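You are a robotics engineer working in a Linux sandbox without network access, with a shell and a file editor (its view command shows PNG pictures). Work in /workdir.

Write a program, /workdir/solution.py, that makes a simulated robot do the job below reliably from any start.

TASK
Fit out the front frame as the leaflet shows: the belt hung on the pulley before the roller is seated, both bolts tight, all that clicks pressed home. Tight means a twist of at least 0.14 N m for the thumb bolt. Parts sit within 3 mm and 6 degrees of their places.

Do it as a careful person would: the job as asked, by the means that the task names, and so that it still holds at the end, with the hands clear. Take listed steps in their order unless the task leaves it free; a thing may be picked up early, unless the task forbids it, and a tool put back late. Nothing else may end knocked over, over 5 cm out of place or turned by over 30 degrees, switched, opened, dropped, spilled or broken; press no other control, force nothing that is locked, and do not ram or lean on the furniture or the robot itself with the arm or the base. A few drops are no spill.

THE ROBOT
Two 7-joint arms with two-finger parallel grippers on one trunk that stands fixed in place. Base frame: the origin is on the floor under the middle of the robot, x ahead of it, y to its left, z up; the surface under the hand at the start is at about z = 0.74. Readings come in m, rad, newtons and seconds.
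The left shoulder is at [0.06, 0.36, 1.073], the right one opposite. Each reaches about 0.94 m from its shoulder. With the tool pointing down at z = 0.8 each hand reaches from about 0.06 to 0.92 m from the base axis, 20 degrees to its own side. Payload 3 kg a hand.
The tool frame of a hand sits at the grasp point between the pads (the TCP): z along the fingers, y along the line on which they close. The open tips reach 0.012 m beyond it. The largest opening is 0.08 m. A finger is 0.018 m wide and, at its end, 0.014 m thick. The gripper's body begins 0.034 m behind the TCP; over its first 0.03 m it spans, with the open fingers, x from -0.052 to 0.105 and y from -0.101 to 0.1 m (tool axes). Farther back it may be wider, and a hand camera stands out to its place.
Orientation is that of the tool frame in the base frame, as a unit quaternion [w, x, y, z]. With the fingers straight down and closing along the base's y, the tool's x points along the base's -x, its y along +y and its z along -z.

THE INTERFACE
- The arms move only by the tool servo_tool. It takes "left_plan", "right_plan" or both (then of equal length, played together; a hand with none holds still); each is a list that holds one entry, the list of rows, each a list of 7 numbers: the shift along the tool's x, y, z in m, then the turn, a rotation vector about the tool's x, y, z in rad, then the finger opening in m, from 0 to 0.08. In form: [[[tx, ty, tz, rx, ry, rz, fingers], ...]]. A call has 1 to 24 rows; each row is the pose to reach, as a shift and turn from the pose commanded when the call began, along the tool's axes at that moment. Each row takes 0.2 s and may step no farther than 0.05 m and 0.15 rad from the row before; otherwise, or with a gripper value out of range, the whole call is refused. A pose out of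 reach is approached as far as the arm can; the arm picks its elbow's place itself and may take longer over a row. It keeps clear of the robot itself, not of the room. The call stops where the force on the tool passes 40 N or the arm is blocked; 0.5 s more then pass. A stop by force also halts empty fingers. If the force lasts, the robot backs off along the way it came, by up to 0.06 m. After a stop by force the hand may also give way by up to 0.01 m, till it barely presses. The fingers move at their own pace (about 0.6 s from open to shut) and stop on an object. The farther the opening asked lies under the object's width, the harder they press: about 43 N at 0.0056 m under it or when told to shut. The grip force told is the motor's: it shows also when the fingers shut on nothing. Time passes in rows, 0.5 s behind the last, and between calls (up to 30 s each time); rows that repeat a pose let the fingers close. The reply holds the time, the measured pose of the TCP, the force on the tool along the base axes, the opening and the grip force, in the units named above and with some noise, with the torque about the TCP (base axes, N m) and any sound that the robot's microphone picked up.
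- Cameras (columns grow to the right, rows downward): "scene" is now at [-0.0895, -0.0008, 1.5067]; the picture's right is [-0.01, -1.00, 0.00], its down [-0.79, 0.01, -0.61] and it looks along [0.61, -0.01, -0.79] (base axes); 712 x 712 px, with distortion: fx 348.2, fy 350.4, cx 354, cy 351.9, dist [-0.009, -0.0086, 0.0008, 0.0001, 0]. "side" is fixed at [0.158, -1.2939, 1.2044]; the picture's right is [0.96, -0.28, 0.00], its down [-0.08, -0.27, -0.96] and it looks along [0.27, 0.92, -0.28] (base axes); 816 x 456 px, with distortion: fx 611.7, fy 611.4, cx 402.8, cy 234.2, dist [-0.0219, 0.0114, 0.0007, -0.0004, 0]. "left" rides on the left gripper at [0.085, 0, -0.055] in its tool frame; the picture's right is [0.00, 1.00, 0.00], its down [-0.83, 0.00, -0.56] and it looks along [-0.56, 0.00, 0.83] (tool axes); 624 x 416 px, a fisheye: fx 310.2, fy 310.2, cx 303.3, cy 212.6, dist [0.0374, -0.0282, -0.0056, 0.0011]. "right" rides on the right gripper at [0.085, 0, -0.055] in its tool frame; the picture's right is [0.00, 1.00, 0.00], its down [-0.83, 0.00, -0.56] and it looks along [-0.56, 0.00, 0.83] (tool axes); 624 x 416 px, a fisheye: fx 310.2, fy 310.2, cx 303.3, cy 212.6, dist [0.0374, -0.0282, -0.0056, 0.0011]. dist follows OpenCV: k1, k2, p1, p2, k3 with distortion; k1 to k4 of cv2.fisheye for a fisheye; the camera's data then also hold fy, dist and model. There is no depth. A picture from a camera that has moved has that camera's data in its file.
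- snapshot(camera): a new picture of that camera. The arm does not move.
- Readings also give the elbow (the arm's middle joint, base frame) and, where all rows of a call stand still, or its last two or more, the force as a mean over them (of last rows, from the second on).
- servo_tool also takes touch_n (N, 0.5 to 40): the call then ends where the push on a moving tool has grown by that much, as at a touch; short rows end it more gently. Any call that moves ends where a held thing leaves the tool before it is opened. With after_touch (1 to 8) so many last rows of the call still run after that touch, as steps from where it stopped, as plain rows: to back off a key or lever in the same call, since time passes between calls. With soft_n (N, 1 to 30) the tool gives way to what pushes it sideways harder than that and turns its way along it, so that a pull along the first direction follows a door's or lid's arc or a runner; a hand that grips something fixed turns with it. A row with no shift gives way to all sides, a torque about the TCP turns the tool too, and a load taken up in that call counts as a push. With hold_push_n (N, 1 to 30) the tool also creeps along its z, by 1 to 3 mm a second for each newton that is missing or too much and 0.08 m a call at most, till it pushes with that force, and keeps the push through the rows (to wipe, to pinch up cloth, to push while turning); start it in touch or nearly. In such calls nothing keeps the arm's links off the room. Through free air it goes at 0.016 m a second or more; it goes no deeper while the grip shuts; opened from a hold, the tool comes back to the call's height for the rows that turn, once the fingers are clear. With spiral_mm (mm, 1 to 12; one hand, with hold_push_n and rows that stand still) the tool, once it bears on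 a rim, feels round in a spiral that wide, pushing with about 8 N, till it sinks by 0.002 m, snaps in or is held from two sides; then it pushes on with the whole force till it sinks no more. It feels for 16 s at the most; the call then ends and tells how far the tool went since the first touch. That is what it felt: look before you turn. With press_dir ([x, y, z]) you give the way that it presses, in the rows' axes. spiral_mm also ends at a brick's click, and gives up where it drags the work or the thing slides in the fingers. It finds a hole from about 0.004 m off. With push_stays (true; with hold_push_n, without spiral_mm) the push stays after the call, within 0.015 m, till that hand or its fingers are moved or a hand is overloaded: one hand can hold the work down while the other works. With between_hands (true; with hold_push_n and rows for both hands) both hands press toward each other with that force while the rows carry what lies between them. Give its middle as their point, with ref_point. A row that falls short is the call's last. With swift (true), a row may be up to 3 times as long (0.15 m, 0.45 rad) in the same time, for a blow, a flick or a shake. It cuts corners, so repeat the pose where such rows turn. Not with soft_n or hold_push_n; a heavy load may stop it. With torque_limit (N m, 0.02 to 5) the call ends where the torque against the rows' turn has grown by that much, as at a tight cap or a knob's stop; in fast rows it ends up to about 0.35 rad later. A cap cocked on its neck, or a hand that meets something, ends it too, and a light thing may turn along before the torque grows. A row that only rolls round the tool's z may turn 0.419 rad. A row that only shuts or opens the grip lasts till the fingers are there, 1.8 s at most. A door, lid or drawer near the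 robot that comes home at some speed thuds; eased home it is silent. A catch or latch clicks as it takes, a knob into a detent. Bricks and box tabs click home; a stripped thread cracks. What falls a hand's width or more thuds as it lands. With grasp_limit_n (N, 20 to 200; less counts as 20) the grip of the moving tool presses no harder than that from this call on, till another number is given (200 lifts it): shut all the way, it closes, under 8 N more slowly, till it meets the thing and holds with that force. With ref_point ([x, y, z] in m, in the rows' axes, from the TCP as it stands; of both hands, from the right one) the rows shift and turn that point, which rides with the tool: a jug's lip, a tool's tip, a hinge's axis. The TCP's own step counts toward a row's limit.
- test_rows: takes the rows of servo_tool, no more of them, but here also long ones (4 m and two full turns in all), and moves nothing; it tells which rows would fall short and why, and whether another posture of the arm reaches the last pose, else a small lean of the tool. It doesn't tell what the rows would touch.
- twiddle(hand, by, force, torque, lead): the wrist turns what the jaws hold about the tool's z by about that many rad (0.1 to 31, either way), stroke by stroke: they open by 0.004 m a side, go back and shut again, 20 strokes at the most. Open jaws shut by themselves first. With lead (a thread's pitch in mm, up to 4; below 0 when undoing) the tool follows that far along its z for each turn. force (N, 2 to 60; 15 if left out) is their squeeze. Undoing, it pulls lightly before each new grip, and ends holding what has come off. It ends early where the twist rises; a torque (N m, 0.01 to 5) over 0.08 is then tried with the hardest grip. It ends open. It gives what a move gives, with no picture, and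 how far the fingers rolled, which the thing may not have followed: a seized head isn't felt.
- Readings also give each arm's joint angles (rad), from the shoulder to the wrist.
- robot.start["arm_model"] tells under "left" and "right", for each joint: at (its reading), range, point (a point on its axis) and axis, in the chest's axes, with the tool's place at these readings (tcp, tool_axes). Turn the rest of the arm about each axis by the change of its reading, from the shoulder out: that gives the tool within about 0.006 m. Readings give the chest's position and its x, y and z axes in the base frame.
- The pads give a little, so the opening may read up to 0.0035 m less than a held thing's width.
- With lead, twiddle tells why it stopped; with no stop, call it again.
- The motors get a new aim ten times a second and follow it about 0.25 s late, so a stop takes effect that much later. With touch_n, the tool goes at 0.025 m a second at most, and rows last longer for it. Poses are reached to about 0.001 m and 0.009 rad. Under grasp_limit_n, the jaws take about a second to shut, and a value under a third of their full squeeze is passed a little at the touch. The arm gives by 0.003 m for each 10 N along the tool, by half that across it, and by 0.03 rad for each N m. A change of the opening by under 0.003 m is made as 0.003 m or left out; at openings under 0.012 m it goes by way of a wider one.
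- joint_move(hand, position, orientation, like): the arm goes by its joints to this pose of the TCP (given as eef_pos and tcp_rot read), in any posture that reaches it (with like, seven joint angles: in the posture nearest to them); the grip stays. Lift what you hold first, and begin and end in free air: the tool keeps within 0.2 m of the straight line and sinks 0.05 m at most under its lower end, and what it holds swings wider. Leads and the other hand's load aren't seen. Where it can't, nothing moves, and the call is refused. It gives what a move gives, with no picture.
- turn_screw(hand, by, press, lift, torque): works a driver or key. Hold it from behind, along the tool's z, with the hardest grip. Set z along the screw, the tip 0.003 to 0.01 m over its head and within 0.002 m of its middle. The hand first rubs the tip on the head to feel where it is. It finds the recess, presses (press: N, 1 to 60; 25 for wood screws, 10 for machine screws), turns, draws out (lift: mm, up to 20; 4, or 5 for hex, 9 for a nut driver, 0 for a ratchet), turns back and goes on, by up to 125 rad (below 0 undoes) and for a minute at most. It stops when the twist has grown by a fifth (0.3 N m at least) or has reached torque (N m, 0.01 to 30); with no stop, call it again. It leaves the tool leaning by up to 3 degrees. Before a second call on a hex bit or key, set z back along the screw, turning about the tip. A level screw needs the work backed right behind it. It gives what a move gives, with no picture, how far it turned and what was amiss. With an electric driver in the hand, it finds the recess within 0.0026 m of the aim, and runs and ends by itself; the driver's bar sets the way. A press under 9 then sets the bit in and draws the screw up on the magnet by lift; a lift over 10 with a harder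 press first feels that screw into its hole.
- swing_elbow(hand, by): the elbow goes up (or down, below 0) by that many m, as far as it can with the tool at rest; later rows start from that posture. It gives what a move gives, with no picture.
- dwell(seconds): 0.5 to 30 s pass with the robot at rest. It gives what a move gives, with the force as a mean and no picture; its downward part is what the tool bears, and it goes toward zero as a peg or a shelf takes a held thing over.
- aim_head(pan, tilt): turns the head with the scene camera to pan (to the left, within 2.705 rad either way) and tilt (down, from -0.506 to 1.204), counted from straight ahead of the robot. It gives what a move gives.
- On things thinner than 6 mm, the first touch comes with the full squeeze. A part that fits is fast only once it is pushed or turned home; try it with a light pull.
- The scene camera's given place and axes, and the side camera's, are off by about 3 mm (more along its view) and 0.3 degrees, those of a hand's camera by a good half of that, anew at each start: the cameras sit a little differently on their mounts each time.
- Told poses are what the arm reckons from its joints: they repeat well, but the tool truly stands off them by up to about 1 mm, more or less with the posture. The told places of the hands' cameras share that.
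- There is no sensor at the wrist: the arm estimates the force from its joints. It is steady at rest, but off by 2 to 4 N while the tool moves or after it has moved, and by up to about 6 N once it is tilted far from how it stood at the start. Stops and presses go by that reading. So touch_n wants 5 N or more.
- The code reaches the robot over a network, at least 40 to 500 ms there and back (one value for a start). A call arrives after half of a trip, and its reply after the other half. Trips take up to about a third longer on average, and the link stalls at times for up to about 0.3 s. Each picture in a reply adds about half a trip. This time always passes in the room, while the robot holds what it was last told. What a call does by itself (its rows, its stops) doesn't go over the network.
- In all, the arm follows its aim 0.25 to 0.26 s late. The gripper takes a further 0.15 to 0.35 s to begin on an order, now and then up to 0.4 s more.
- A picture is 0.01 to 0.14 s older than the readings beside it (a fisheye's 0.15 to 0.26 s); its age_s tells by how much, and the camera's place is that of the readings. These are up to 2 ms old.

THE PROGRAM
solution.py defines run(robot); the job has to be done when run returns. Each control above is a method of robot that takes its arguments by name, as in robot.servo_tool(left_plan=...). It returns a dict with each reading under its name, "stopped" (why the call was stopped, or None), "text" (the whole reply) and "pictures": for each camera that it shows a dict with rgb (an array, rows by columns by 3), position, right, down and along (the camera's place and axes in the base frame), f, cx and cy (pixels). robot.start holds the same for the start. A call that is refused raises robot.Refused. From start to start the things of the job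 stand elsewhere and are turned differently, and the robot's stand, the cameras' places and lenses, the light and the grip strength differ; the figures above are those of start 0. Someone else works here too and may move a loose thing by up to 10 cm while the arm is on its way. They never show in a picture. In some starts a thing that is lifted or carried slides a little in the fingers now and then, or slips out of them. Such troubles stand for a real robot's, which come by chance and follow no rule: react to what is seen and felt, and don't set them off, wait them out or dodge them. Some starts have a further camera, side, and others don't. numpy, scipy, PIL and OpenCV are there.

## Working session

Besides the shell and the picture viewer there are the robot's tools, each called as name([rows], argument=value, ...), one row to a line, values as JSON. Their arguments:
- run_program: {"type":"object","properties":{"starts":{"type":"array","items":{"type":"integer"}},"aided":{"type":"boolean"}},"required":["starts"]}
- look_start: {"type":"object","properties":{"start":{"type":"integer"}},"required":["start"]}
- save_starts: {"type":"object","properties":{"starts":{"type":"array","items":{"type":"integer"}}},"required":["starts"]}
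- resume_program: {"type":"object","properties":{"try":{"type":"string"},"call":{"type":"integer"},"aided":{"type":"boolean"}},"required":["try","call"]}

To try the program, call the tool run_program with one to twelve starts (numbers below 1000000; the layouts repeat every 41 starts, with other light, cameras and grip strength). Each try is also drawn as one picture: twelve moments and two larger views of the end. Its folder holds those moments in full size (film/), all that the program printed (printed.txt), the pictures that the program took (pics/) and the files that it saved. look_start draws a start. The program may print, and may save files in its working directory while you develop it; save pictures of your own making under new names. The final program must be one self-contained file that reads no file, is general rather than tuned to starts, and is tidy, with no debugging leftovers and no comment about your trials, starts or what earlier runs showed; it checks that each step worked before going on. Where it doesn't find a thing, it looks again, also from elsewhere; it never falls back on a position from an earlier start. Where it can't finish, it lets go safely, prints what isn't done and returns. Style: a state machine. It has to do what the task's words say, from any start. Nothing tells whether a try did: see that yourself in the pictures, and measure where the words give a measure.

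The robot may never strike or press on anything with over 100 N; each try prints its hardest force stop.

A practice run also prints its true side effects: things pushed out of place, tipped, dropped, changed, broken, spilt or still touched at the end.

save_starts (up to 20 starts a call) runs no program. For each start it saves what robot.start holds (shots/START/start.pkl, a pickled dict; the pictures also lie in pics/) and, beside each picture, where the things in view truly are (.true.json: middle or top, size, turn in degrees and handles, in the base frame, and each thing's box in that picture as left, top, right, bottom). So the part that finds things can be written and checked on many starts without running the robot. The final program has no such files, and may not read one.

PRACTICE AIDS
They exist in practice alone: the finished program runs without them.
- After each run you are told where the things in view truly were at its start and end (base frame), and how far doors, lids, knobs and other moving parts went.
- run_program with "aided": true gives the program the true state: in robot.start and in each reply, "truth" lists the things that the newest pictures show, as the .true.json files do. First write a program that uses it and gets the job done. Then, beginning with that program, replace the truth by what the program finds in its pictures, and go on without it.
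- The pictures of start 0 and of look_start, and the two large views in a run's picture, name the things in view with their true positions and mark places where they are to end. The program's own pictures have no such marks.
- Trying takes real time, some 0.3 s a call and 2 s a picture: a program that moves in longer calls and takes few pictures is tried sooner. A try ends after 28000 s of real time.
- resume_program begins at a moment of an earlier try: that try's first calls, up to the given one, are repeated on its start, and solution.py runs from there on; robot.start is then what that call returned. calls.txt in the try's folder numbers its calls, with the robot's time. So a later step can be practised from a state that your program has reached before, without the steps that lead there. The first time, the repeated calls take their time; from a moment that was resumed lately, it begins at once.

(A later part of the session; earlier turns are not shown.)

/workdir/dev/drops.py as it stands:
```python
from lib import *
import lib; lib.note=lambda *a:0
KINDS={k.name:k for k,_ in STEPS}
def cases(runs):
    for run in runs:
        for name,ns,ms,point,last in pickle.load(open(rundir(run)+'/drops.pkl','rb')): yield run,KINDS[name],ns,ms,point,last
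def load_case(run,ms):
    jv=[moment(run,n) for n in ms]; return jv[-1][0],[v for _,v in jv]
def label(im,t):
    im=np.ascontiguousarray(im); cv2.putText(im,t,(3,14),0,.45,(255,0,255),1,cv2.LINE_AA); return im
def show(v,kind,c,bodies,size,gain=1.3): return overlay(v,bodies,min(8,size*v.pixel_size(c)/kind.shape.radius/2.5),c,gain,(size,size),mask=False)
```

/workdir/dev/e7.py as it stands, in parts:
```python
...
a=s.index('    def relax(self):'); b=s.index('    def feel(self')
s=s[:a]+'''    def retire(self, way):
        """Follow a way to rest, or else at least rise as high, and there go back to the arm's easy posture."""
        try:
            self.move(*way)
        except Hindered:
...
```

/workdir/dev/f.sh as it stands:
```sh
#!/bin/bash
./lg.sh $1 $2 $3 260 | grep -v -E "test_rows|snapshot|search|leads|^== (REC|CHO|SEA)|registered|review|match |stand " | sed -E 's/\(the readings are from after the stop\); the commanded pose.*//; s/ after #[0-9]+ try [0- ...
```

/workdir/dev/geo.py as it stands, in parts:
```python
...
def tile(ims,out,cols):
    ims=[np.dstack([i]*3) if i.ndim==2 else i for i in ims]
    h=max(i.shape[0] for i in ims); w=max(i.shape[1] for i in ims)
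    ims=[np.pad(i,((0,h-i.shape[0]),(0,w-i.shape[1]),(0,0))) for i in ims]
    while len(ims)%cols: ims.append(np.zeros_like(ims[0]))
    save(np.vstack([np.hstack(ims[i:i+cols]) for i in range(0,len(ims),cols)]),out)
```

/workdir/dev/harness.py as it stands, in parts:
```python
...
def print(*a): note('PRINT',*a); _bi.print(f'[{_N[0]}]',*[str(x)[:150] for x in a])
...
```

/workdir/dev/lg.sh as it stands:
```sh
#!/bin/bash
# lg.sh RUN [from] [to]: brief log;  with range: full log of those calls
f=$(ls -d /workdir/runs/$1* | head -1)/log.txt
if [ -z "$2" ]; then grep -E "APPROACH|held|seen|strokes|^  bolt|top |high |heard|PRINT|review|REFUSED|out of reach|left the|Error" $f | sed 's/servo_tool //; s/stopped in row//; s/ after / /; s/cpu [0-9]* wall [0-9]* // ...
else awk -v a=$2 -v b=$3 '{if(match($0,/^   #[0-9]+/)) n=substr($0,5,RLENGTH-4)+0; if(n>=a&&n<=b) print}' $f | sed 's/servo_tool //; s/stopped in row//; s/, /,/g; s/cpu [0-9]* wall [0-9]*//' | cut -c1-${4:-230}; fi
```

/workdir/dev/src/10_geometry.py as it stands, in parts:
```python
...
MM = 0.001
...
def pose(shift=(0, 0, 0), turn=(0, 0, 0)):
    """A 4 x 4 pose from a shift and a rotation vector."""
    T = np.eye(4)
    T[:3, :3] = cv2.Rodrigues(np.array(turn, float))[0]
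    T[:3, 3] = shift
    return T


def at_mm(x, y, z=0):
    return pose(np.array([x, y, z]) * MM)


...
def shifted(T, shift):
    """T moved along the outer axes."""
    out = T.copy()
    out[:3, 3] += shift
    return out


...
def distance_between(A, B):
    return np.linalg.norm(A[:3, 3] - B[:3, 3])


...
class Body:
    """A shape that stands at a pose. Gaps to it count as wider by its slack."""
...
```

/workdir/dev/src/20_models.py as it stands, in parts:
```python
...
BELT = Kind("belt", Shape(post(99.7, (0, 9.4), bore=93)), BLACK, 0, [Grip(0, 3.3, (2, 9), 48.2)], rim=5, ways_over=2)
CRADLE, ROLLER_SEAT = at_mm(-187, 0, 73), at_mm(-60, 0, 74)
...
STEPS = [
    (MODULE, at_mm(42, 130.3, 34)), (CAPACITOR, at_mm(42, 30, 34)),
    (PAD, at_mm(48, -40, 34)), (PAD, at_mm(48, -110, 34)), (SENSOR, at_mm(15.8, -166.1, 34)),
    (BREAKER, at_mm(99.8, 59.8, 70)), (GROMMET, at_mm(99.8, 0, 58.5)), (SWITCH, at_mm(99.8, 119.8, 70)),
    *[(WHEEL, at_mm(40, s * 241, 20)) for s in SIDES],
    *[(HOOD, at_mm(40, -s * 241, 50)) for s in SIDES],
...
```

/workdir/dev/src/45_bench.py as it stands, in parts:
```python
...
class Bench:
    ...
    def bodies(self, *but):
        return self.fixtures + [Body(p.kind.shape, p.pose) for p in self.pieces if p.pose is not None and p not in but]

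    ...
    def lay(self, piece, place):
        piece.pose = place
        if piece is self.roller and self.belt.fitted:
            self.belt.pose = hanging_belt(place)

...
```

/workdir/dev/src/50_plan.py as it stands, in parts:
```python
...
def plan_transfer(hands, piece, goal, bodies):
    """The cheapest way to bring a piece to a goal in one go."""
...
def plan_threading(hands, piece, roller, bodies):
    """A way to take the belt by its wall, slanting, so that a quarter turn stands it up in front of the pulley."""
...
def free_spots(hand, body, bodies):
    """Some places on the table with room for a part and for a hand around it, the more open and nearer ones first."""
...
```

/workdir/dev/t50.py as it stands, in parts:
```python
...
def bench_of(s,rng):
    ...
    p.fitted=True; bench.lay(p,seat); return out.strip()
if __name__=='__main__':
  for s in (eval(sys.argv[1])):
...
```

run_program(starts=[40,56,58,60,61,62,63,64,65,66,67,68], aided=false)

```text
start 40: the program ran to its end; ended at 1801 s after 619 calls; force stops 0; side effects: none; picture: runs/039_start40/film.png
truly, at the start (base frame, m): drive roller middle [0.513, -0.015, 0.813], turned -90.0 degrees; ribbed belt middle [0.523, -0.395, 0.744], turned -80.0 degrees; frame wheel middle [0.64, 0.39, 0.769], turned -90.0 degrees; motor pad middle [0.812, 0.399, 0.749], turned -92.0 degrees; frame wheel middle [0.64, -0.42, 0.769], turned -90.0 degrees; motor pad middle [0.884, -0.369, 0.749], turned -109.0 degrees; finned power module middle [0.5, 0.356, 0.755], turned -78.0 degrees; capacitor middle [0.57, 0.363, 0.758], turned -121.0 degrees; cord grommet middle [0.518, 0.21, 0.751], turned -28.0 degrees; wheel hood middle [0.655, 0.319, 0.754], turned -96.0 degrees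; deck cushion middle [0.76, 0.289, 0.747], turned -65.0 degrees; corner bumper middle [0.817, 0.309, 0.75], turned -108.0 degrees; thumb bolt middle [0.725, 0.39, 0.763], turned -90.0 degrees; wheel hood middle [0.652, -0.303, 0.754], turned -100.0 degrees; deck cushion middle [0.671, -0.355, 0.747], turned -87.0 degrees; corner bumper middle [0.788, -0.295, 0.75], turned -98.0 degrees
truly, at the end (base frame, m): drive roller middle [0.64, -0.015, 0.814], turned -90.0 degrees; ribbed belt middle [0.64, -0.178, 0.8], turned 0.0 degrees; frame wheel middle [0.739, 0.226, 0.785], turned -90.0 degrees; motor pad middle [0.748, -0.125, 0.783], turned -86.0 degrees; frame wheel middle [0.74, -0.256, 0.785], turned -90.0 degrees; motor pad middle [0.747, -0.055, 0.783], turned -144.0 degrees; finned power module middle [0.742, 0.116, 0.789], turned -90.0 degrees; capacitor middle [0.741, 0.015, 0.792], turned -152.0 degrees; cord grommet middle [0.799, -0.015, 0.809], turned 90.0 degrees; wheel hood middle [0.74, 0.226, 0.804], turned -90.0 degrees; deck cushion middle [0.598, 0.195, 0.817], turned 108.0 degrees; corner bumper middle [0.8, 0.183, 0.82], turned -96.0 degrees; thumb bolt middle [0.64, 0.195, 0.816], turned -94.0 degrees; wheel hood middle [0.74, -0.256, 0.804], turned -90.0 degrees; deck cushion middle [0.598, -0.225, 0.817], turned -160.0 degrees; corner bumper middle [0.8, -0.213, 0.82], turned 131.0 degrees
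breaker, grasp: the fingers closed to 0 mm
thumb bolt, carry: stopped in row 10 (left hand): the held thing left the tool; the commanded pose is now the measured one
cushion, carry: it has slid too far in the fingers
All parts are fitted.

start 56: the program ran to its end; ended at 1940 s after 613 calls; force stops 2, the hardest at 40 N; side effects: none; picture: runs/039_start56/film.png
truly, at the start (base frame, m): drive roller middle [0.313, -0.015, 0.813], turned -90.0 degrees; ribbed belt middle [0.311, -0.397, 0.744], turned -98.0 degrees; frame wheel middle [0.44, 0.39, 0.769], turned -90.0 degrees; motor pad middle [0.595, 0.332, 0.749], turned -110.0 degrees; frame wheel middle [0.44, -0.42, 0.769], turned -90.0 degrees; motor pad middle [0.609, -0.393, 0.749], turned -63.0 degrees; finned power module middle [0.304, 0.362, 0.755], turned -86.0 degrees; capacitor middle [0.375, 0.396, 0.758], turned -89.0 degrees; cord grommet middle [0.349, 0.189, 0.751], turned -7.0 degrees; wheel hood middle [0.443, 0.313, 0.754], turned -93.0 degrees; deck cushion middle [0.524, 0.267, 0.747], turned -99.0 degrees; corner bumper middle [0.692, 0.278, 0.75], turned -59.0 degrees; thumb bolt middle [0.525, 0.39, 0.763], turned -90.0 degrees; wheel hood middle [0.444, -0.329, 0.754], turned -103.0 degrees; deck cushion middle [0.614, -0.282, 0.747], turned -96.0 degrees; corner bumper middle [0.68, -0.311, 0.75], turned -95.0 degrees
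truly, at the end (base frame, m): drive roller middle [0.441, -0.015, 0.814], turned -90.0 degrees; ribbed belt middle [0.441, -0.178, 0.8], turned 0.0 degrees; frame wheel middle [0.539, 0.225, 0.785], turned -90.0 degrees; motor pad middle [0.548, -0.055, 0.783], turned -50.0 degrees; frame wheel middle [0.541, -0.256, 0.785], turned -90.0 degrees; motor pad middle [0.548, -0.125, 0.783], turned -15.0 degrees; finned power module middle [0.542, 0.116, 0.789], turned -90.0 degrees; capacitor middle [0.542, 0.015, 0.792], turned 165.0 degrees; cord grommet middle [0.6, -0.015, 0.809], turned 90.0 degrees; wheel hood middle [0.54, 0.226, 0.804], turned -90.0 degrees; deck cushion middle [0.398, 0.195, 0.817], turned 35.0 degrees; corner bumper middle [0.6, 0.183, 0.82], turned -101.0 degrees; thumb bolt middle [0.44, 0.195, 0.816], turned -120.0 degrees; wheel hood middle [0.54, -0.256, 0.804], turned -90.0 degrees; deck cushion middle [0.398, -0.225, 0.817], turned -68.0 degrees; corner bumper middle [0.6, -0.213, 0.82], turned -64.0 degrees
motor pad, grasp: the fingers closed to 21 mm
cord grommet, lower: it does not sink into its seat
All parts are fitted.

start 58: the program ran to its end; ended at 1364 s after 485 calls; force stops 2, the hardest at 40 N; side effects: none; picture: runs/039_start58/film.png
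truly, at the start (base frame, m): drive roller middle [0.313, -0.015, 0.813], turned -90.0 degrees; ribbed belt middle [0.328, -0.385, 0.744], turned -73.0 degrees; frame wheel middle [0.44, 0.39, 0.769], turned -90.0 degrees; motor pad middle [0.637, 0.387, 0.749], turned -74.0 degrees; frame wheel middle [0.44, -0.42, 0.769], turned -90.0 degrees; motor pad middle [0.729, -0.355, 0.749], turned -93.0 degrees; finned power module middle [0.317, 0.348, 0.755], turned -91.0 degrees; capacitor middle [0.375, 0.37, 0.758], turned -92.0 degrees; cord grommet middle [0.459, 0.249, 0.751], turned 11.0 degrees; wheel hood middle [0.452, 0.31, 0.754], turned -99.0 degrees; deck cushion middle [0.575, 0.282, 0.747], turned -94.0 degrees; corner bumper middle [0.651, 0.204, 0.75], turned -61.0 degrees; thumb bolt middle [0.525, 0.39, 0.763], turned -90.0 degrees; wheel hood middle [0.453, -0.321, 0.754], turned -101.0 degrees; deck cushion middle [0.52, -0.302, 0.747], turned -106.0 degrees; corner bumper middle [0.616, -0.339, 0.75], turned -63.0 degrees
truly, at the end (base frame, m): drive roller middle [0.44, -0.015, 0.814], turned -90.0 degrees; ribbed belt middle [0.44, -0.178, 0.8], turned 0.0 degrees; frame wheel middle [0.539, 0.226, 0.785], turned -90.0 degrees; motor pad middle [0.548, -0.125, 0.783], turned -71.0 degrees; frame wheel middle [0.539, -0.256, 0.785], turned -90.0 degrees; motor pad middle [0.548, -0.055, 0.783], turned -133.0 degrees; finned power module middle [0.543, 0.115, 0.789], turned -90.0 degrees; capacitor middle [0.542, 0.015, 0.792], turned -152.0 degrees; cord grommet middle [0.601, -0.015, 0.809], turned -90.0 degrees; wheel hood middle [0.54, 0.226, 0.804], turned -90.0 degrees; deck cushion middle [0.398, 0.195, 0.817], turned 86.0 degrees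; corner bumper middle [0.6, 0.183, 0.82], turned 166.0 degrees; thumb bolt middle [0.44, 0.195, 0.816], turned -120.0 degrees; wheel hood middle [0.54, -0.256, 0.804], turned -90.0 degrees; deck cushion middle [0.398, -0.225, 0.817], turned -57.0 degrees; corner bumper middle [0.6, -0.213, 0.82], turned -109.0 degrees
All parts are fitted.

start 60: the program ran to its end; ended at 1792 s after 590 calls; force stops 4, the hardest at 40 N; side effects: none; picture: runs/039_start60/film.png
truly, at the start (base frame, m): drive roller middle [0.313, -0.015, 0.813], turned -90.0 degrees; ribbed belt middle [0.32, -0.384, 0.744], turned -79.0 degrees; frame wheel middle [0.44, 0.39, 0.769], turned -90.0 degrees; motor pad middle [0.671, 0.396, 0.749], turned -97.0 degrees; frame wheel middle [0.44, -0.42, 0.769], turned -90.0 degrees; motor pad middle [0.639, -0.449, 0.749], turned -91.0 degrees; finned power module middle [0.283, 0.345, 0.755], turned -88.0 degrees; capacitor middle [0.382, 0.392, 0.758], turned -83.0 degrees; cord grommet middle [0.352, 0.253, 0.751], turned -35.0 degrees; wheel hood middle [0.458, 0.327, 0.754], turned -94.0 degrees; deck cushion middle [0.529, 0.313, 0.747], turned -92.0 degrees; corner bumper middle [0.661, 0.241, 0.75], turned -55.0 degrees; thumb bolt middle [0.525, 0.39, 0.763], turned -90.0 degrees; wheel hood middle [0.458, -0.333, 0.754], turned -95.0 degrees; deck cushion middle [0.544, -0.313, 0.747], turned -84.0 degrees; corner bumper middle [0.601, -0.317, 0.75], turned -92.0 degrees
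truly, at the end (base frame, m): drive roller middle [0.44, -0.015, 0.814], turned -90.0 degrees; ribbed belt middle [0.441, -0.178, 0.8], turned 0.0 degrees; frame wheel middle [0.539, 0.226, 0.785], turned 90.0 degrees; motor pad middle [0.548, -0.125, 0.783], turned -96.0 degrees; frame wheel middle [0.541, -0.255, 0.785], turned -90.0 degrees; motor pad middle [0.547, -0.055, 0.783], turned -93.0 degrees; finned power module middle [0.542, 0.116, 0.789], turned -90.0 degrees; capacitor middle [0.541, 0.015, 0.792], turned -128.0 degrees; cord grommet middle [0.6, -0.015, 0.809], turned -90.0 degrees; wheel hood middle [0.54, 0.226, 0.804], turned -90.0 degrees; deck cushion middle [0.398, 0.195, 0.817], turned -156.0 degrees; corner bumper middle [0.6, 0.183, 0.82], turned -11.0 degrees; thumb bolt middle [0.44, 0.195, 0.816], turned -120.0 degrees; wheel hood middle [0.54, -0.256, 0.804], turned -90.0 degrees; deck cushion middle [0.398, -0.225, 0.817], turned -71.0 degrees; corner bumper middle [0.6, -0.213, 0.82], turned -139.0 degrees
All parts are fitted.

start 61: the program ran to its end; ended at 1766 s after 571 calls; force stops 2, the hardest at 40 N; side effects: none; picture: runs/039_start61/film.png
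truly, at the start (base frame, m): drive roller middle [0.313, -0.015, 0.813], turned -90.0 degrees; ribbed belt middle [0.325, -0.419, 0.744], turned -100.0 degrees; frame wheel middle [0.44, 0.39, 0.769], turned -90.0 degrees; motor pad middle [0.651, 0.361, 0.749], turned -84.0 degrees; frame wheel middle [0.44, -0.42, 0.769], turned -90.0 degrees; motor pad middle [0.726, -0.334, 0.749], turned -70.0 degrees; finned power module middle [0.317, 0.361, 0.755], turned -85.0 degrees; capacitor middle [0.384, 0.364, 0.758], turned -94.0 degrees; cord grommet middle [0.35, 0.22, 0.751], turned -4.0 degrees; wheel hood middle [0.448, 0.293, 0.754], turned -105.0 degrees; deck cushion middle [0.565, 0.294, 0.747], turned -110.0 degrees; corner bumper middle [0.626, 0.308, 0.75], turned -96.0 degrees; thumb bolt middle [0.525, 0.39, 0.763], turned -90.0 degrees; wheel hood middle [0.45, -0.321, 0.754], turned -74.0 degrees; deck cushion middle [0.642, -0.228, 0.747], turned -105.0 degrees; corner bumper middle [0.675, -0.336, 0.75], turned -95.0 degrees
truly, at the end (base frame, m): drive roller middle [0.44, -0.015, 0.814], turned -90.0 degrees; ribbed belt middle [0.44, -0.178, 0.8], turned -1.0 degrees; frame wheel middle [0.539, 0.226, 0.785], turned -90.0 degrees; motor pad middle [0.548, -0.125, 0.783], turned -86.0 degrees; frame wheel middle [0.541, -0.256, 0.785], turned -90.0 degrees; motor pad middle [0.548, -0.055, 0.783], turned -71.0 degrees; finned power module middle [0.542, 0.116, 0.789], turned -90.0 degrees; capacitor middle [0.543, 0.015, 0.792], turned -35.0 degrees; cord grommet middle [0.6, -0.014, 0.809], turned 90.0 degrees; wheel hood middle [0.54, 0.226, 0.804], turned -90.0 degrees; deck cushion middle [0.398, 0.195, 0.817], turned 170.0 degrees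; corner bumper middle [0.6, 0.183, 0.82], turned -80.0 degrees; thumb bolt middle [0.44, 0.195, 0.816], turned -119.0 degrees; wheel hood middle [0.54, -0.256, 0.804], turned 90.0 degrees; deck cushion middle [0.398, -0.225, 0.817], turned -109.0 degrees; corner bumper middle [0.6, -0.213, 0.82], turned -112.0 degrees
All parts are fitted.

start 62: the program ran to its end; ended at 1866 s after 590 calls; force stops 1, the hardest at 40 N; side effects: none; picture: runs/039_start62/film.png
truly, at the start (base frame, m): drive roller middle [0.313, -0.015, 0.813], turned -90.0 degrees; ribbed belt middle [0.315, -0.384, 0.744], turned -94.0 degrees; frame wheel middle [0.44, 0.39, 0.769], turned -90.0 degrees; motor pad middle [0.694, 0.377, 0.749], turned -82.0 degrees; frame wheel middle [0.44, -0.42, 0.769], turned -90.0 degrees; motor pad middle [0.711, -0.362, 0.749], turned -122.0 degrees; finned power module middle [0.308, 0.347, 0.755], turned -96.0 degrees; capacitor middle [0.384, 0.361, 0.758], turned -90.0 degrees; cord grommet middle [0.39, 0.268, 0.751], turned -16.0 degrees; wheel hood middle [0.471, 0.267, 0.754], turned -126.0 degrees; deck cushion middle [0.541, 0.323, 0.747], turned -92.0 degrees; corner bumper middle [0.597, 0.324, 0.75], turned -125.0 degrees; thumb bolt middle [0.525, 0.39, 0.763], turned -90.0 degrees; wheel hood middle [0.448, -0.305, 0.754], turned -115.0 degrees; deck cushion middle [0.564, -0.329, 0.747], turned -91.0 degrees; corner bumper middle [0.638, -0.318, 0.75], turned -52.0 degrees
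truly, at the end (base frame, m): drive roller middle [0.44, -0.015, 0.814], turned -90.0 degrees; ribbed belt middle [0.44, -0.177, 0.8], turned 0.0 degrees; frame wheel middle [0.539, 0.226, 0.785], turned -90.0 degrees; motor pad middle [0.548, -0.124, 0.783], turned -84.0 degrees; frame wheel middle [0.541, -0.256, 0.785], turned -90.0 degrees; motor pad middle [0.548, -0.055, 0.783], turned -138.0 degrees; finned power module middle [0.542, 0.116, 0.789], turned -90.0 degrees; capacitor middle [0.542, 0.015, 0.792], turned -89.0 degrees; cord grommet middle [0.6, -0.015, 0.809], turned -90.0 degrees; wheel hood middle [0.54, 0.226, 0.804], turned 90.0 degrees; deck cushion middle [0.398, 0.195, 0.817], turned -122.0 degrees; corner bumper middle [0.6, 0.183, 0.82], turned -142.0 degrees; thumb bolt middle [0.44, 0.195, 0.816], turned -120.0 degrees; wheel hood middle [0.54, -0.256, 0.804], turned -90.0 degrees; deck cushion middle [0.398, -0.225, 0.817], turned -151.0 degrees; corner bumper middle [0.6, -0.213, 0.82], turned -101.0 degrees
All parts are fitted.

start 63: the program ran to its end; ended at 1793 s after 569 calls; force stops 3, the hardest at 40 N; side effects: none; picture: runs/039_start63/film.png
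truly, at the start (base frame, m): drive roller middle [0.313, -0.015, 0.813], turned -90.0 degrees; ribbed belt middle [0.346, -0.372, 0.744], turned -93.0 degrees; frame wheel middle [0.44, 0.39, 0.769], turned -90.0 degrees; motor pad middle [0.734, 0.28, 0.749], turned -114.0 degrees; frame wheel middle [0.44, -0.42, 0.769], turned -90.0 degrees; motor pad middle [0.707, -0.367, 0.749], turned -129.0 degrees; finned power module middle [0.299, 0.373, 0.755], turned -82.0 degrees; capacitor middle [0.365, 0.401, 0.758], turned -81.0 degrees; cord grommet middle [0.379, 0.245, 0.751], turned 0.0 degrees; wheel hood middle [0.469, 0.312, 0.754], turned -109.0 degrees; deck cushion middle [0.642, 0.221, 0.747], turned -64.0 degrees; corner bumper middle [0.663, 0.29, 0.75], turned -119.0 degrees; thumb bolt middle [0.525, 0.39, 0.763], turned -90.0 degrees; wheel hood middle [0.475, -0.302, 0.754], turned -86.0 degrees; deck cushion middle [0.543, -0.293, 0.747], turned -60.0 degrees; corner bumper middle [0.643, -0.321, 0.75], turned -66.0 degrees
truly, at the end (base frame, m): drive roller middle [0.44, -0.014, 0.814], turned -90.0 degrees; ribbed belt middle [0.44, -0.177, 0.8], turned -1.0 degrees; frame wheel middle [0.539, 0.226, 0.785], turned -90.0 degrees; motor pad middle [0.547, -0.125, 0.783], turned -99.0 degrees; frame wheel middle [0.54, -0.256, 0.785], turned -90.0 degrees; motor pad middle [0.548, -0.055, 0.783], turned -129.0 degrees; finned power module middle [0.543, 0.116, 0.789], turned -90.0 degrees; capacitor middle [0.542, 0.015, 0.792], turned 174.0 degrees; cord grommet middle [0.599, -0.015, 0.809], turned -90.0 degrees; wheel hood middle [0.54, 0.226, 0.804], turned -89.0 degrees; deck cushion middle [0.398, 0.195, 0.817], turned -94.0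 degrees; corner bumper middle [0.6, 0.183, 0.82], turned -135.0 degrees; thumb bolt middle [0.44, 0.195, 0.816], turned -120.0 degrees; wheel hood middle [0.54, -0.256, 0.804], turned -90.0 degrees; deck cushion middle [0.398, -0.225, 0.817], turned -13.0 degrees; corner bumper middle [0.6, -0.213, 0.82], turned -111.0 degrees
switch, release: the arm fell short
All parts are fitted.

start 64: the program ran to its end; ended at 1602 s after 596 calls; force stops 2, the hardest at 40 N; side effects: none; picture: runs/039_start64/film.png
truly, at the start (base frame, m): drive roller middle [0.313, -0.015, 0.813], turned -90.0 degrees; ribbed belt middle [0.339, -0.39, 0.744], turned -89.0 degrees; frame wheel middle [0.44, 0.39, 0.769], turned -90.0 degrees; motor pad middle [0.668, 0.33, 0.749], turned -123.0 degrees; frame wheel middle [0.44, -0.42, 0.769], turned -90.0 degrees; motor pad middle [0.578, -0.429, 0.749], turned -126.0 degrees; finned power module middle [0.313, 0.355, 0.755], turned -91.0 degrees; capacitor middle [0.372, 0.367, 0.758], turned -93.0 degrees; cord grommet middle [0.368, 0.258, 0.751], turned 16.0 degrees; wheel hood middle [0.453, 0.29, 0.754], turned -98.0 degrees; deck cushion middle [0.586, 0.316, 0.747], turned -77.0 degrees; corner bumper middle [0.72, 0.268, 0.75], turned -60.0 degrees; thumb bolt middle [0.525, 0.39, 0.763], turned -90.0 degrees; wheel hood middle [0.457, -0.319, 0.754], turned -84.0 degrees; deck cushion middle [0.594, -0.352, 0.747], turned -118.0 degrees; corner bumper middle [0.654, -0.362, 0.75], turned -95.0 degrees
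truly, at the end (base frame, m): drive roller middle [0.44, -0.015, 0.814], turned -90.0 degrees; ribbed belt middle [0.44, -0.179, 0.8], turned 0.0 degrees; frame wheel middle [0.54, 0.227, 0.785], turned -90.0 degrees; motor pad middle [0.547, -0.125, 0.783], turned -123.0 degrees; frame wheel middle [0.541, -0.256, 0.785], turned -90.0 degrees; motor pad middle [0.548, -0.056, 0.783], turned -125.0 degrees; finned power module middle [0.542, 0.116, 0.789], turned -90.0 degrees; capacitor middle [0.542, 0.015, 0.792], turned -153.0 degrees; cord grommet middle [0.6, -0.015, 0.809], turned -90.0 degrees; wheel hood middle [0.54, 0.226, 0.804], turned -90.0 degrees; deck cushion middle [0.398, 0.195, 0.817], turned -109.0 degrees; corner bumper middle [0.6, 0.183, 0.82], turned -91.0 degrees; thumb bolt middle [0.44, 0.195, 0.816], turned -120.0 degrees; wheel hood middle [0.54, -0.256, 0.804], turned -90.0 degrees; deck cushion middle [0.398, -0.225, 0.817], turned -161.0 degrees; corner bumper middle [0.6, -0.213, 0.82], turned -95.0 degrees
wheel, carry: stopped in row 5 (left hand): the held thing left the tool; the commanded pose is now the measured one
All parts are fitted.

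start 65: the program ran to its end; ended at 2399 s after 728 calls; force stops 7, the hardest at 40 N; side effects: none; picture: runs/039_start65/film.png
truly, at the start (base frame, m): drive roller middle [0.313, -0.015, 0.813], turned -90.0 degrees; ribbed belt middle [0.307, -0.373, 0.744], turned -92.0 degrees; frame wheel middle [0.44, 0.39, 0.769], turned -90.0 degrees; motor pad middle [0.574, 0.357, 0.749], turned -86.0 degrees; frame wheel middle [0.44, -0.42, 0.769], turned -90.0 degrees; motor pad middle [0.595, -0.445, 0.749], turned -53.0 degrees; finned power module middle [0.313, 0.364, 0.755], turned -82.0 degrees; capacitor middle [0.382, 0.399, 0.758], turned -101.0 degrees; cord grommet middle [0.358, 0.263, 0.751], turned 2.0 degrees; wheel hood middle [0.453, 0.292, 0.754], turned -126.0 degrees; deck cushion middle [0.597, 0.257, 0.747], turned -122.0 degrees; corner bumper middle [0.716, 0.291, 0.75], turned -80.0 degrees; thumb bolt middle [0.525, 0.39, 0.763], turned -90.0 degrees; wheel hood middle [0.435, -0.32, 0.754], turned -62.0 degrees; deck cushion middle [0.653, -0.224, 0.747], turned -82.0 degrees; corner bumper middle [0.657, -0.318, 0.75], turned -107.0 degrees
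truly, at the end (base frame, m): drive roller middle [0.44, -0.015, 0.814], turned -90.0 degrees; ribbed belt middle [0.44, -0.178, 0.8], turned 0.0 degrees; frame wheel middle [0.539, 0.227, 0.785], turned -90.0 degrees; motor pad middle [0.548, -0.125, 0.783], turned -68.0 degrees; frame wheel middle [0.541, -0.256, 0.785], turned -90.0 degrees; motor pad middle [0.548, -0.055, 0.783], turned -49.0 degrees; finned power module middle [0.542, 0.116, 0.789], turned -90.0 degrees; capacitor middle [0.543, 0.015, 0.792], turned -161.0 degrees; cord grommet middle [0.6, -0.015, 0.809], turned 89.0 degrees; wheel hood middle [0.54, 0.226, 0.804], turned -90.0 degrees; deck cushion middle [0.398, 0.195, 0.817], turned 56.0 degrees; corner bumper middle [0.6, 0.183, 0.82], turned 42.0 degrees; thumb bolt middle [0.44, 0.195, 0.816], turned -120.0 degrees; wheel hood middle [0.54, -0.256, 0.804], turned -90.0 degrees; deck cushion middle [0.398, -0.225, 0.817], turned -55.0 degrees; corner bumper middle [0.6, -0.213, 0.82], turned -162.0 degrees
power module, carry: stopped in row 8 (right hand): the held thing left the tool; the commanded pose is now the measured one
cord grommet, lower: it does not sink into its seat
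cord grommet, lower: it does not sink into its seat
cord grommet, lower: it does not sink into its seat
cord grommet, lower: it does not sink into its seat
bumper, carry: stopped in row 10 (right hand): the held thing left the tool; the commanded pose is now the measured one
All parts are fitted.

start 66: the program ran to its end; ended at 1599 s after 535 calls; force stops 4, the hardest at 40 N; side effects: none; picture: runs/039_start66/film.png
truly, at the start (base frame, m): drive roller middle [0.313, -0.015, 0.813], turned -90.0 degrees; ribbed belt middle [0.334, -0.415, 0.744], turned -98.0 degrees; frame wheel middle [0.44, 0.39, 0.769], turned -90.0 degrees; motor pad middle [0.585, 0.373, 0.749], turned -65.0 degrees; frame wheel middle [0.44, -0.42, 0.769], turned -90.0 degrees; motor pad middle [0.707, -0.401, 0.749], turned -123.0 degrees; finned power module middle [0.297, 0.346, 0.755], turned -87.0 degrees; capacitor middle [0.374, 0.386, 0.758], turned -71.0 degrees; cord grommet middle [0.369, 0.318, 0.751], turned 31.0 degrees; wheel hood middle [0.452, 0.296, 0.754], turned -75.0 degrees; deck cushion middle [0.665, 0.204, 0.747], turned -122.0 degrees; corner bumper middle [0.72, 0.179, 0.75], turned -59.0 degrees; thumb bolt middle [0.525, 0.39, 0.763], turned -90.0 degrees; wheel hood middle [0.442, -0.336, 0.754], turned -114.0 degrees; deck cushion middle [0.541, -0.329, 0.747], turned -109.0 degrees; corner bumper middle [0.627, -0.344, 0.75], turned -89.0 degrees
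truly, at the end (base frame, m): drive roller middle [0.44, -0.015, 0.814], turned -90.0 degrees; ribbed belt middle [0.44, -0.179, 0.8], turned 1.0 degrees; frame wheel middle [0.541, 0.226, 0.785], turned -90.0 degrees; motor pad middle [0.548, -0.125, 0.783], turned -64.0 degrees; frame wheel middle [0.539, -0.256, 0.785], turned -90.0 degrees; motor pad middle [0.548, -0.055, 0.783], turned -139.0 degrees; finned power module middle [0.542, 0.115, 0.789], turned -90.0 degrees; capacitor middle [0.542, 0.015, 0.792], turned -116.0 degrees; cord grommet middle [0.6, -0.015, 0.809], turned 90.0 degrees; wheel hood middle [0.54, 0.226, 0.804], turned -89.0 degrees; deck cushion middle [0.398, 0.195, 0.817], turned -122.0 degrees; corner bumper middle [0.6, 0.183, 0.82], turned -147.0 degrees; thumb bolt middle [0.44, 0.195, 0.816], turned -120.0 degrees; wheel hood middle [0.54, -0.256, 0.804], turned -91.0 degrees; deck cushion middle [0.398, -0.225, 0.817], turned -167.0 degrees; corner bumper middle [0.6, -0.213, 0.82], turned -33.0 degrees
cord grommet, grasp: the fingers closed to 0 mm
All parts are fitted.

start 67: the program ran to its end; ended at 2287 s after 736 calls; force stops 3, the hardest at 40 N; side effects: none; picture: runs/039_start67/film.png
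truly, at the start (base frame, m): drive roller middle [0.313, -0.015, 0.813], turned -90.0 degrees; ribbed belt middle [0.323, -0.392, 0.744], turned -106.0 degrees; frame wheel middle [0.44, 0.39, 0.769], turned -90.0 degrees; motor pad middle [0.59, 0.326, 0.749], turned -61.0 degrees; frame wheel middle [0.44, -0.42, 0.769], turned -90.0 degrees; motor pad middle [0.687, -0.413, 0.749], turned -106.0 degrees; finned power module middle [0.295, 0.349, 0.755], turned -84.0 degrees; capacitor middle [0.363, 0.335, 0.758], turned -111.0 degrees; cord grommet middle [0.335, 0.174, 0.751], turned -14.0 degrees; wheel hood middle [0.443, 0.314, 0.754], turned -106.0 degrees; deck cushion middle [0.52, 0.272, 0.747], turned -99.0 degrees; corner bumper middle [0.612, 0.245, 0.75], turned -106.0 degrees; thumb bolt middle [0.525, 0.39, 0.763], turned -90.0 degrees; wheel hood middle [0.461, -0.336, 0.754], turned -90.0 degrees; deck cushion middle [0.529, -0.348, 0.747], turned -94.0 degrees; corner bumper middle [0.625, -0.369, 0.75], turned -91.0 degrees
truly, at the end (base frame, m): drive roller middle [0.441, -0.015, 0.814], turned -90.0 degrees; ribbed belt middle [0.441, -0.178, 0.8], turned 0.0 degrees; frame wheel middle [0.541, 0.226, 0.785], turned -90.0 degrees; motor pad middle [0.548, -0.055, 0.783], turned 12.0 degrees; frame wheel middle [0.541, -0.256, 0.785], turned -90.0 degrees; motor pad middle [0.548, -0.125, 0.783], turned -136.0 degrees; finned power module middle [0.542, 0.116, 0.789], turned -90.0 degrees; capacitor middle [0.542, 0.015, 0.792], turned -111.0 degrees; cord grommet middle [0.6, -0.014, 0.809], turned 90.0 degrees; wheel hood middle [0.54, 0.226, 0.804], turned -90.0 degrees; deck cushion middle [0.398, 0.195, 0.817], turned 34.0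 degrees; corner bumper middle [0.6, 0.183, 0.82], turned 90.0 degrees; thumb bolt middle [0.44, 0.195, 0.816], turned -120.0 degrees; wheel hood middle [0.54, -0.256, 0.804], turned -90.0 degrees; deck cushion middle [0.398, -0.225, 0.817], turned -124.0 degrees; corner bumper middle [0.6, -0.213, 0.82], turned -104.0 degrees
hood: not home
All parts are fitted.

start 68: the program ran to its end; ended at 1552 s after 602 calls; force stops 1, the hardest at 40 N; side effects: none; picture: runs/039_start68/film.png
truly, at the start (base frame, m): drive roller middle [0.463, 0.035, 0.813], turned -90.0 degrees; ribbed belt middle [0.471, -0.342, 0.744], turned -95.0 degrees; frame wheel middle [0.59, 0.44, 0.769], turned -90.0 degrees; motor pad middle [0.82, 0.38, 0.749], turned -56.0 degrees; frame wheel middle [0.59, -0.37, 0.769], turned -90.0 degrees; motor pad middle [0.769, -0.36, 0.749], turned -127.0 degrees; finned power module middle [0.459, 0.409, 0.755], turned -76.0 degrees; capacitor middle [0.534, 0.458, 0.758], turned -94.0 degrees; cord grommet middle [0.445, 0.259, 0.751], turned -17.0 degrees; wheel hood middle [0.593, 0.359, 0.754], turned -81.0 degrees; deck cushion middle [0.658, 0.307, 0.747], turned -82.0 degrees; corner bumper middle [0.734, 0.362, 0.75], turned -67.0 degrees; thumb bolt middle [0.675, 0.44, 0.763], turned -90.0 degrees; wheel hood middle [0.594, -0.304, 0.754], turned -81.0 degrees; deck cushion middle [0.607, -0.247, 0.747], turned -84.0 degrees; corner bumper middle [0.79, -0.29, 0.75], turned -61.0 degrees
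truly, at the end (base frame, m): drive roller middle [0.463, 0.035, 0.813], turned -90.0 degrees; ribbed belt middle [0.461, -0.199, 0.744], turned -10.0 degrees; frame wheel middle [0.69, 0.277, 0.785], turned -91.0 degrees; motor pad middle [0.698, -0.075, 0.783], turned -70.0 degrees; frame wheel middle [0.691, -0.206, 0.785], turned -90.0 degrees; motor pad middle [0.698, -0.005, 0.783], turned -127.0 degrees; finned power module middle [0.692, 0.166, 0.789], turned -90.0 degrees; capacitor middle [0.692, 0.065, 0.792], turned -139.0 degrees; cord grommet middle [0.75, 0.035, 0.809], turned 90.0 degrees; wheel hood middle [0.69, 0.276, 0.804], turned -90.0 degrees; deck cushion middle [0.658, 0.307, 0.747], turned -82.0 degrees; corner bumper middle [0.734, 0.362, 0.75], turned -67.0 degrees; thumb bolt middle [0.675, 0.44, 0.763], turned -90.0 degrees; wheel hood middle [0.69, -0.206, 0.804], turned -90.0 degrees; deck cushion middle [0.607, -0.247, 0.747], turned -84.0 degrees; corner bumper middle [0.79, -0.29, 0.75], turned -61.0 degrees
hood: not home
Not done: thumb bolt, thumb bolt, bumper, cushion, bumper, cushion, belt, roller
```

```bash
cd /workdir/dev; cp ../solution.py final_v1.py; cp -r src src_v4a; d=../runs/039_start68; ls $d/pics/*.png | sed 's/.*\///; s/.png//' | tail -52 | tr '\n' ' '; echo; awk '$1>=395 && $1<=400' $d/calls.txt | cut -c1-200; grep -n -i -E "thud|heard" $d/calls.txt | head
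```

```text
366_left 370_left 375_left 385_right 391_right 397_right 400_right 403_right 407_right 411_right 414_right 417_right 420_right 423_right 428_right 437_right 441_right 449_right 453_right 462_right 466_right 474_right 478_right 487_right 491_right 499_right 503_right 512_right 516_right 524_right 528_right 537_right 541_right 549_right 553_right 562_right 566_right 574_right 578_right 586_right 590_right 599_right 603_right 611_right 615_right 624_right 628_right 636_right 640_right 648_right 652_right 661_right 
395 1036.2 s servo_tool
396 1038.4 s servo_tool
397 1038.5 s snapshot
398 1043.2 s servo_tool
399 1043.3 s test_rows
400 1047.7 s servo_tool
```

```bash
cd /workdir/dev; python - <<'E'
from drops import *
d='../runs/039_start68/pics/'
ims=[label(cv2.resize(cv2.imread(d+f'{n}_right.png')[::-1,::-1,::-1],None,fx=.64,fy=.64,interpolation=cv2.INTER_AREA),str(n)) for n in (385,391,397,400,403,407,411,414,417,420,423,428,437,441,449,453)]
tile(ims,'/tmp/a.png',4)
E
awk '$1>=392 && $1<=440{printf "%s %s %s; ",$1,$2,$4}' ../runs/039_start68/calls.txt
```

```text
392 1027.5 servo_tool; 393 1031.5 servo_tool; 394 1033.5 servo_tool; 395 1036.2 servo_tool; 396 1038.4 servo_tool; 397 1038.5 snapshot; 398 1043.2 servo_tool; 399 1043.3 test_rows; 400 1047.7 servo_tool; 401 1047.8 snapshot; 402 1050.1 servo_tool; 403 1054.7 servo_tool; 404 1056.9 servo_tool; 405 1060.8 servo_tool; 406 1063.9 servo_tool; 407 1066.6 servo_tool; 408 1068.8 servo_tool; 409 1068.9 snapshot; 410 1073.3 servo_tool; 411 1073.5 test_rows; 412 1077.7 servo_tool; 413 1077.7 snapshot; 414 1080.1 servo_tool; 415 1084.7 servo_tool; 416 1086.9 servo_tool; 417 1090.8 servo_tool; 418 1093.8 servo_tool; 419 1096.6 servo_tool; 420 1098.8 servo_tool; 421 1098.9 snapshot; 422 1103.6 servo_tool; 423 1103.7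 test_rows; 424 1108.2 servo_tool; 425 1108.2 snapshot; 426 1110.6 servo_tool; 427 1115.2 servo_tool; 428 1117.3 servo_tool; 429 1121.3 servo_tool; 430 1124.3 servo_tool; 431 1127.1 servo_tool; 432 1129.3 servo_tool; 433 1129.3 snapshot; 434 1133.8 servo_tool; 435 1134.0 test_rows; 436 1138.2 servo_tool; 437 1138.2 snapshot; 438 1140.6 servo_tool; 439 1145.2 servo_tool; 440 1147.4 servo_tool; 
```

View /tmp/a.png

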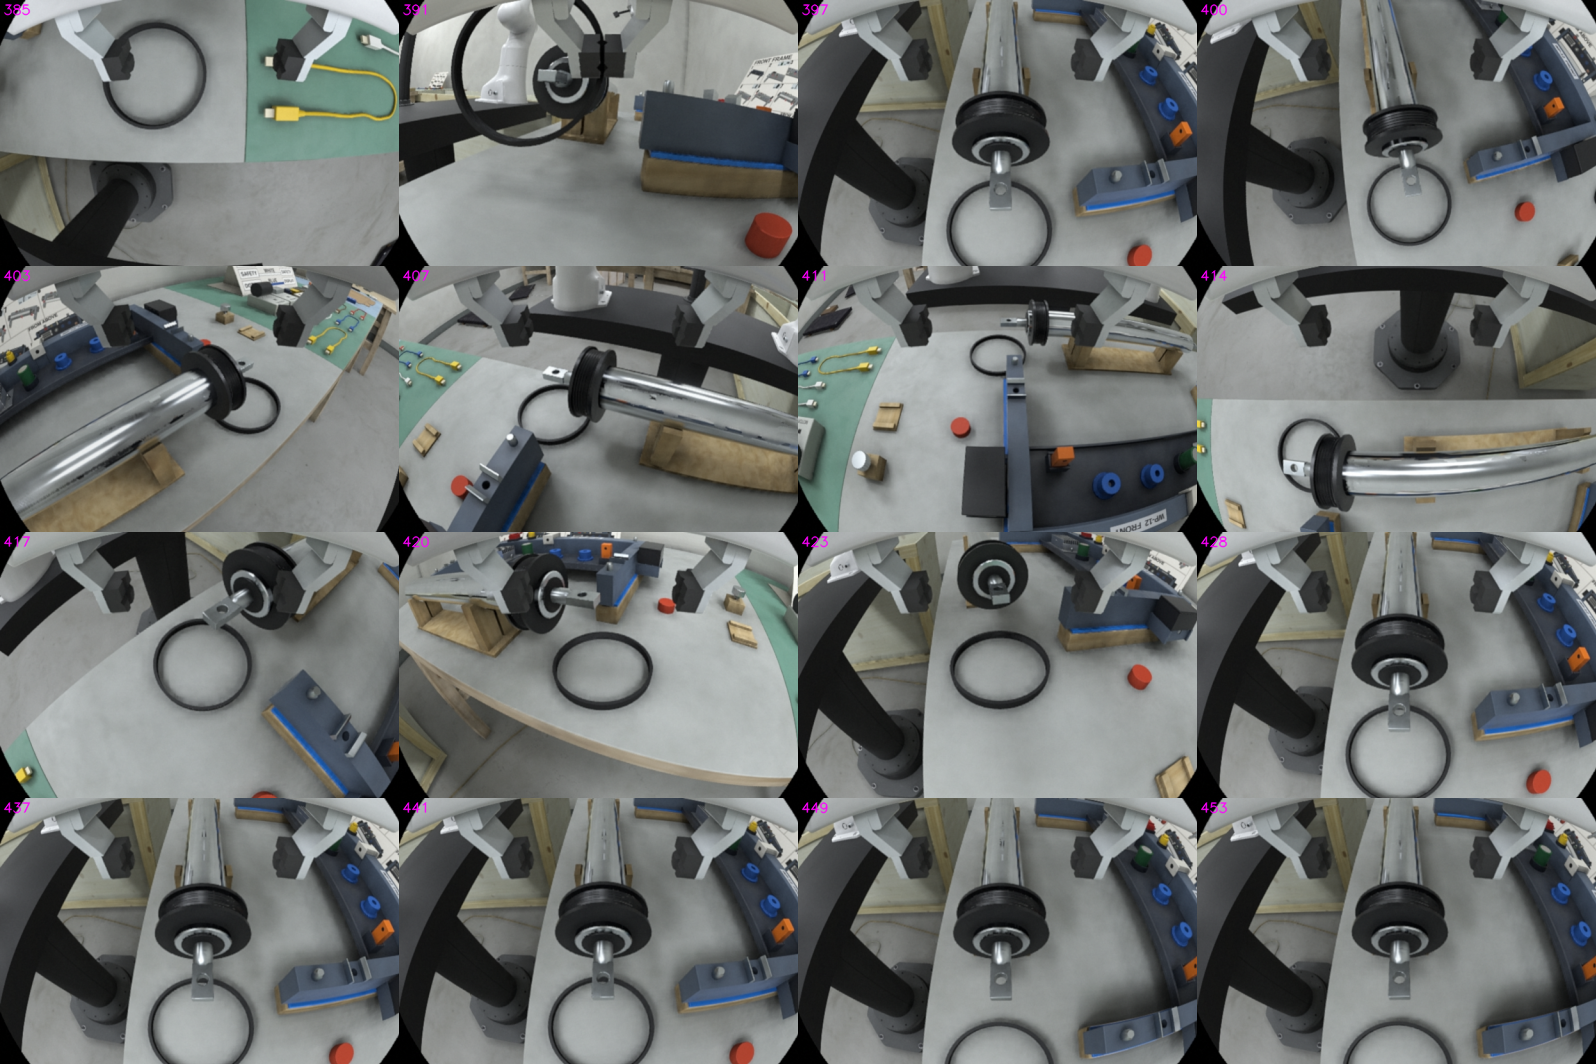

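```bash
cd /workdir/dev; cat > t58.py <<'E'
from t50 import *
def before_belt(s):
    hands,bench=bench_of(s,np.random.default_rng(1))
    for kind,seat in STEPS:
        if kind is BELT: break
        p=min([p for p in bench.loose if p.kind is kind],key=lambda p:distance_between(p.pose,seat)); p.fitted=True; bench.lay(p,seat)
    return hands,bench
if __name__=='__main__':
    hands,bench=before_belt(27); b=bench.belt; b.pose=at_mm(-189,-234)
    for y in (0,46):
        bench.roller.pose=shifted(CRADLE,y*MM*Y); B=bench.bodies(b)
        print(y,'thread',plan_threading(hands,b,CRADLE,B).cost)
        for spot in free_spots(hands[-1],Body(BELT.shape,b.pose),B):
            print((spot/MM).round(),round(plan_threading(hands,replace(b,pose=pose(spot)),CRADLE,B).cost,1),round(plan_transfer(hands,b,pose(spot),B).cost,1),flush=True)
E
OMP_NUM_THREADS=1 timeout 300 python t58.py; for r in 037_start38 037_start44 037_start52 038_start45 038_start54 038_start59; do n=$(grep -m1 "== THREAD" ../runs/$r/log.txt | sed -E 's/.*#([0-9]+).*/\1/'); echo $r; ./f.sh $r $n $((n+4)) 120 | grep -v -E "^==|roller|^$"; done
```

```text
0 thread 4.157356727297295
46 thread 1.0738011603510262
037_start38
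TRUE ribbed belt [-193,-249,79] yaw 9 tilt 90
held 1.55 [-0.9,-0.2,-0.6] 1.56 [-1,-1.1,-0.1] 1.56 [-1,-1.1,-0.1]
#279 right r24 tn8 p=[-140.6,-204.5,83.9] F=[0,-2,-1] w=2.2 g=39 
#280 right r24 tn8 p=[-127.4,-176.9,79.1] F=[-1,-2,-3] w=2.2 g=39 
#281 right r6 p=[-127.6,-176.9,79.2] F=[-2,-2,-3] w=8.7 g=1 
#282 right r13 p=[-107.5,-225.1,129] F=[1,1,-4] w=8.7 g=0 
037_start44
TRUE ribbed belt [-194,-249,79] yaw 10 tilt 90
held 1.58 [-0.4,-0.3,-0.5] 1.61 [0.8,-2.9,0.5] 1.61 [0.8,-2.9,0.5]
#362 right r24 tn8 p=[-139.9,-203.3,84] F=[-2,0,0] w=2.5 g=40 
#363 right r24 tn8 p=[-126.9,-174.9,80.3] F=[-2,1,0] w=2.5 g=40 
#364 right r6 p=[-127.9,-175.1,80] F=[-4,1,0] w=9 g=1 
#365 right r13 p=[-108.1,-224.5,130.1] F=[-2,0,-2] w=8.6 g=0 
037_start52
TRUE ribbed belt [-194,-252,77] yaw 12 tilt 89
held 0.95 [-0.1,0.3,0.4] 1.59 [3.9,-4,-0] 1.59 [3.9,-4,-0]
#415 right r24 tn8 p=[-141.3,-199.7,83.8] F=[0,1,-1] w=2.3 g=42 
#416 right r24 tn8 p=[-128.8,-170.3,80.7] F=[1,2,0] w=2.3 g=42 
#417 right r3 tn8 p=[-127.6,-170.3,80.6] F=[1,3,0] w=2.3 g=42 
#418 right r6 p=[-128.6,-170.1,80.5] F=[-2,2,0] w=9 g=1 
038_start45
TRUE ribbed belt [-194,-250,79] yaw 9 tilt 90
held 1.55 [-0.9,-0.3,-1.2] 1.60 [-0.2,-3,0.1] 1.60 [-0.2,-3,0.1]
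#392 right r24 tn8 p=[-140.1,-202.8,83.3] F=[0,0,-2] w=2.5 g=28 
#393 right r24 tn8 p=[-127.8,-175.3,79.3] F=[1,-2,-1] w=2.5 g=28 
#394 right r6 p=[-127.9,-175.4,79.3] F=[0,-2,-1] w=9.4 g=1 
#395 right r13 p=[-133,-224,129] F=[0,-1,-2] w=9 g=0 
038_start54
TRUE ribbed belt [-194,-249,79] yaw 8 tilt 90
held 1.58 [-0.9,-0.3,-0.5] 1.61 [-1.1,-1.1,-0] 1.61 [-1.1,-1.1,-0]
#337 right r24 tn8 p=[-138.4,-203.5,83.5] F=[-2,-1,1] w=2.2 g=42 
#338 right r24 tn8 p=[-126.1,-176,79.3] F=[-2,-1,2] w=2.2 g=42 
#339 right r6 p=[-126.1,-176,79.3] F=[-2,-1,3] w=8.4 g=0 
#340 right r13 p=[-131.8,-224.9,129.1] F=[0,0,1] w=8.4 g=0 
038_start59
TRUE ribbed belt [-192,-251,77] yaw 11 tilt 89
held 1.31 [0,-0.1,0.5] 1.65 [1.9,-3,-0] 1.65 [1.9,-3,-0]
#266 right r24 tn8 p=[-141.4,-201.6,83.1] F=[-1,3,5] w=2.5 g=32 
#267 right r24 tn8 p=[-128.6,-172.3,79.4] F=[0,2,5] w=2.5 g=32 
#268 right r3 tn8 p=[-127.4,-172.3,79.6] F=[-1,1,3] w=2.5 g=32 
#269 right r6 p=[-127.6,-172.3,79.6] F=[-2,1,3] w=9.2 g=0 
```

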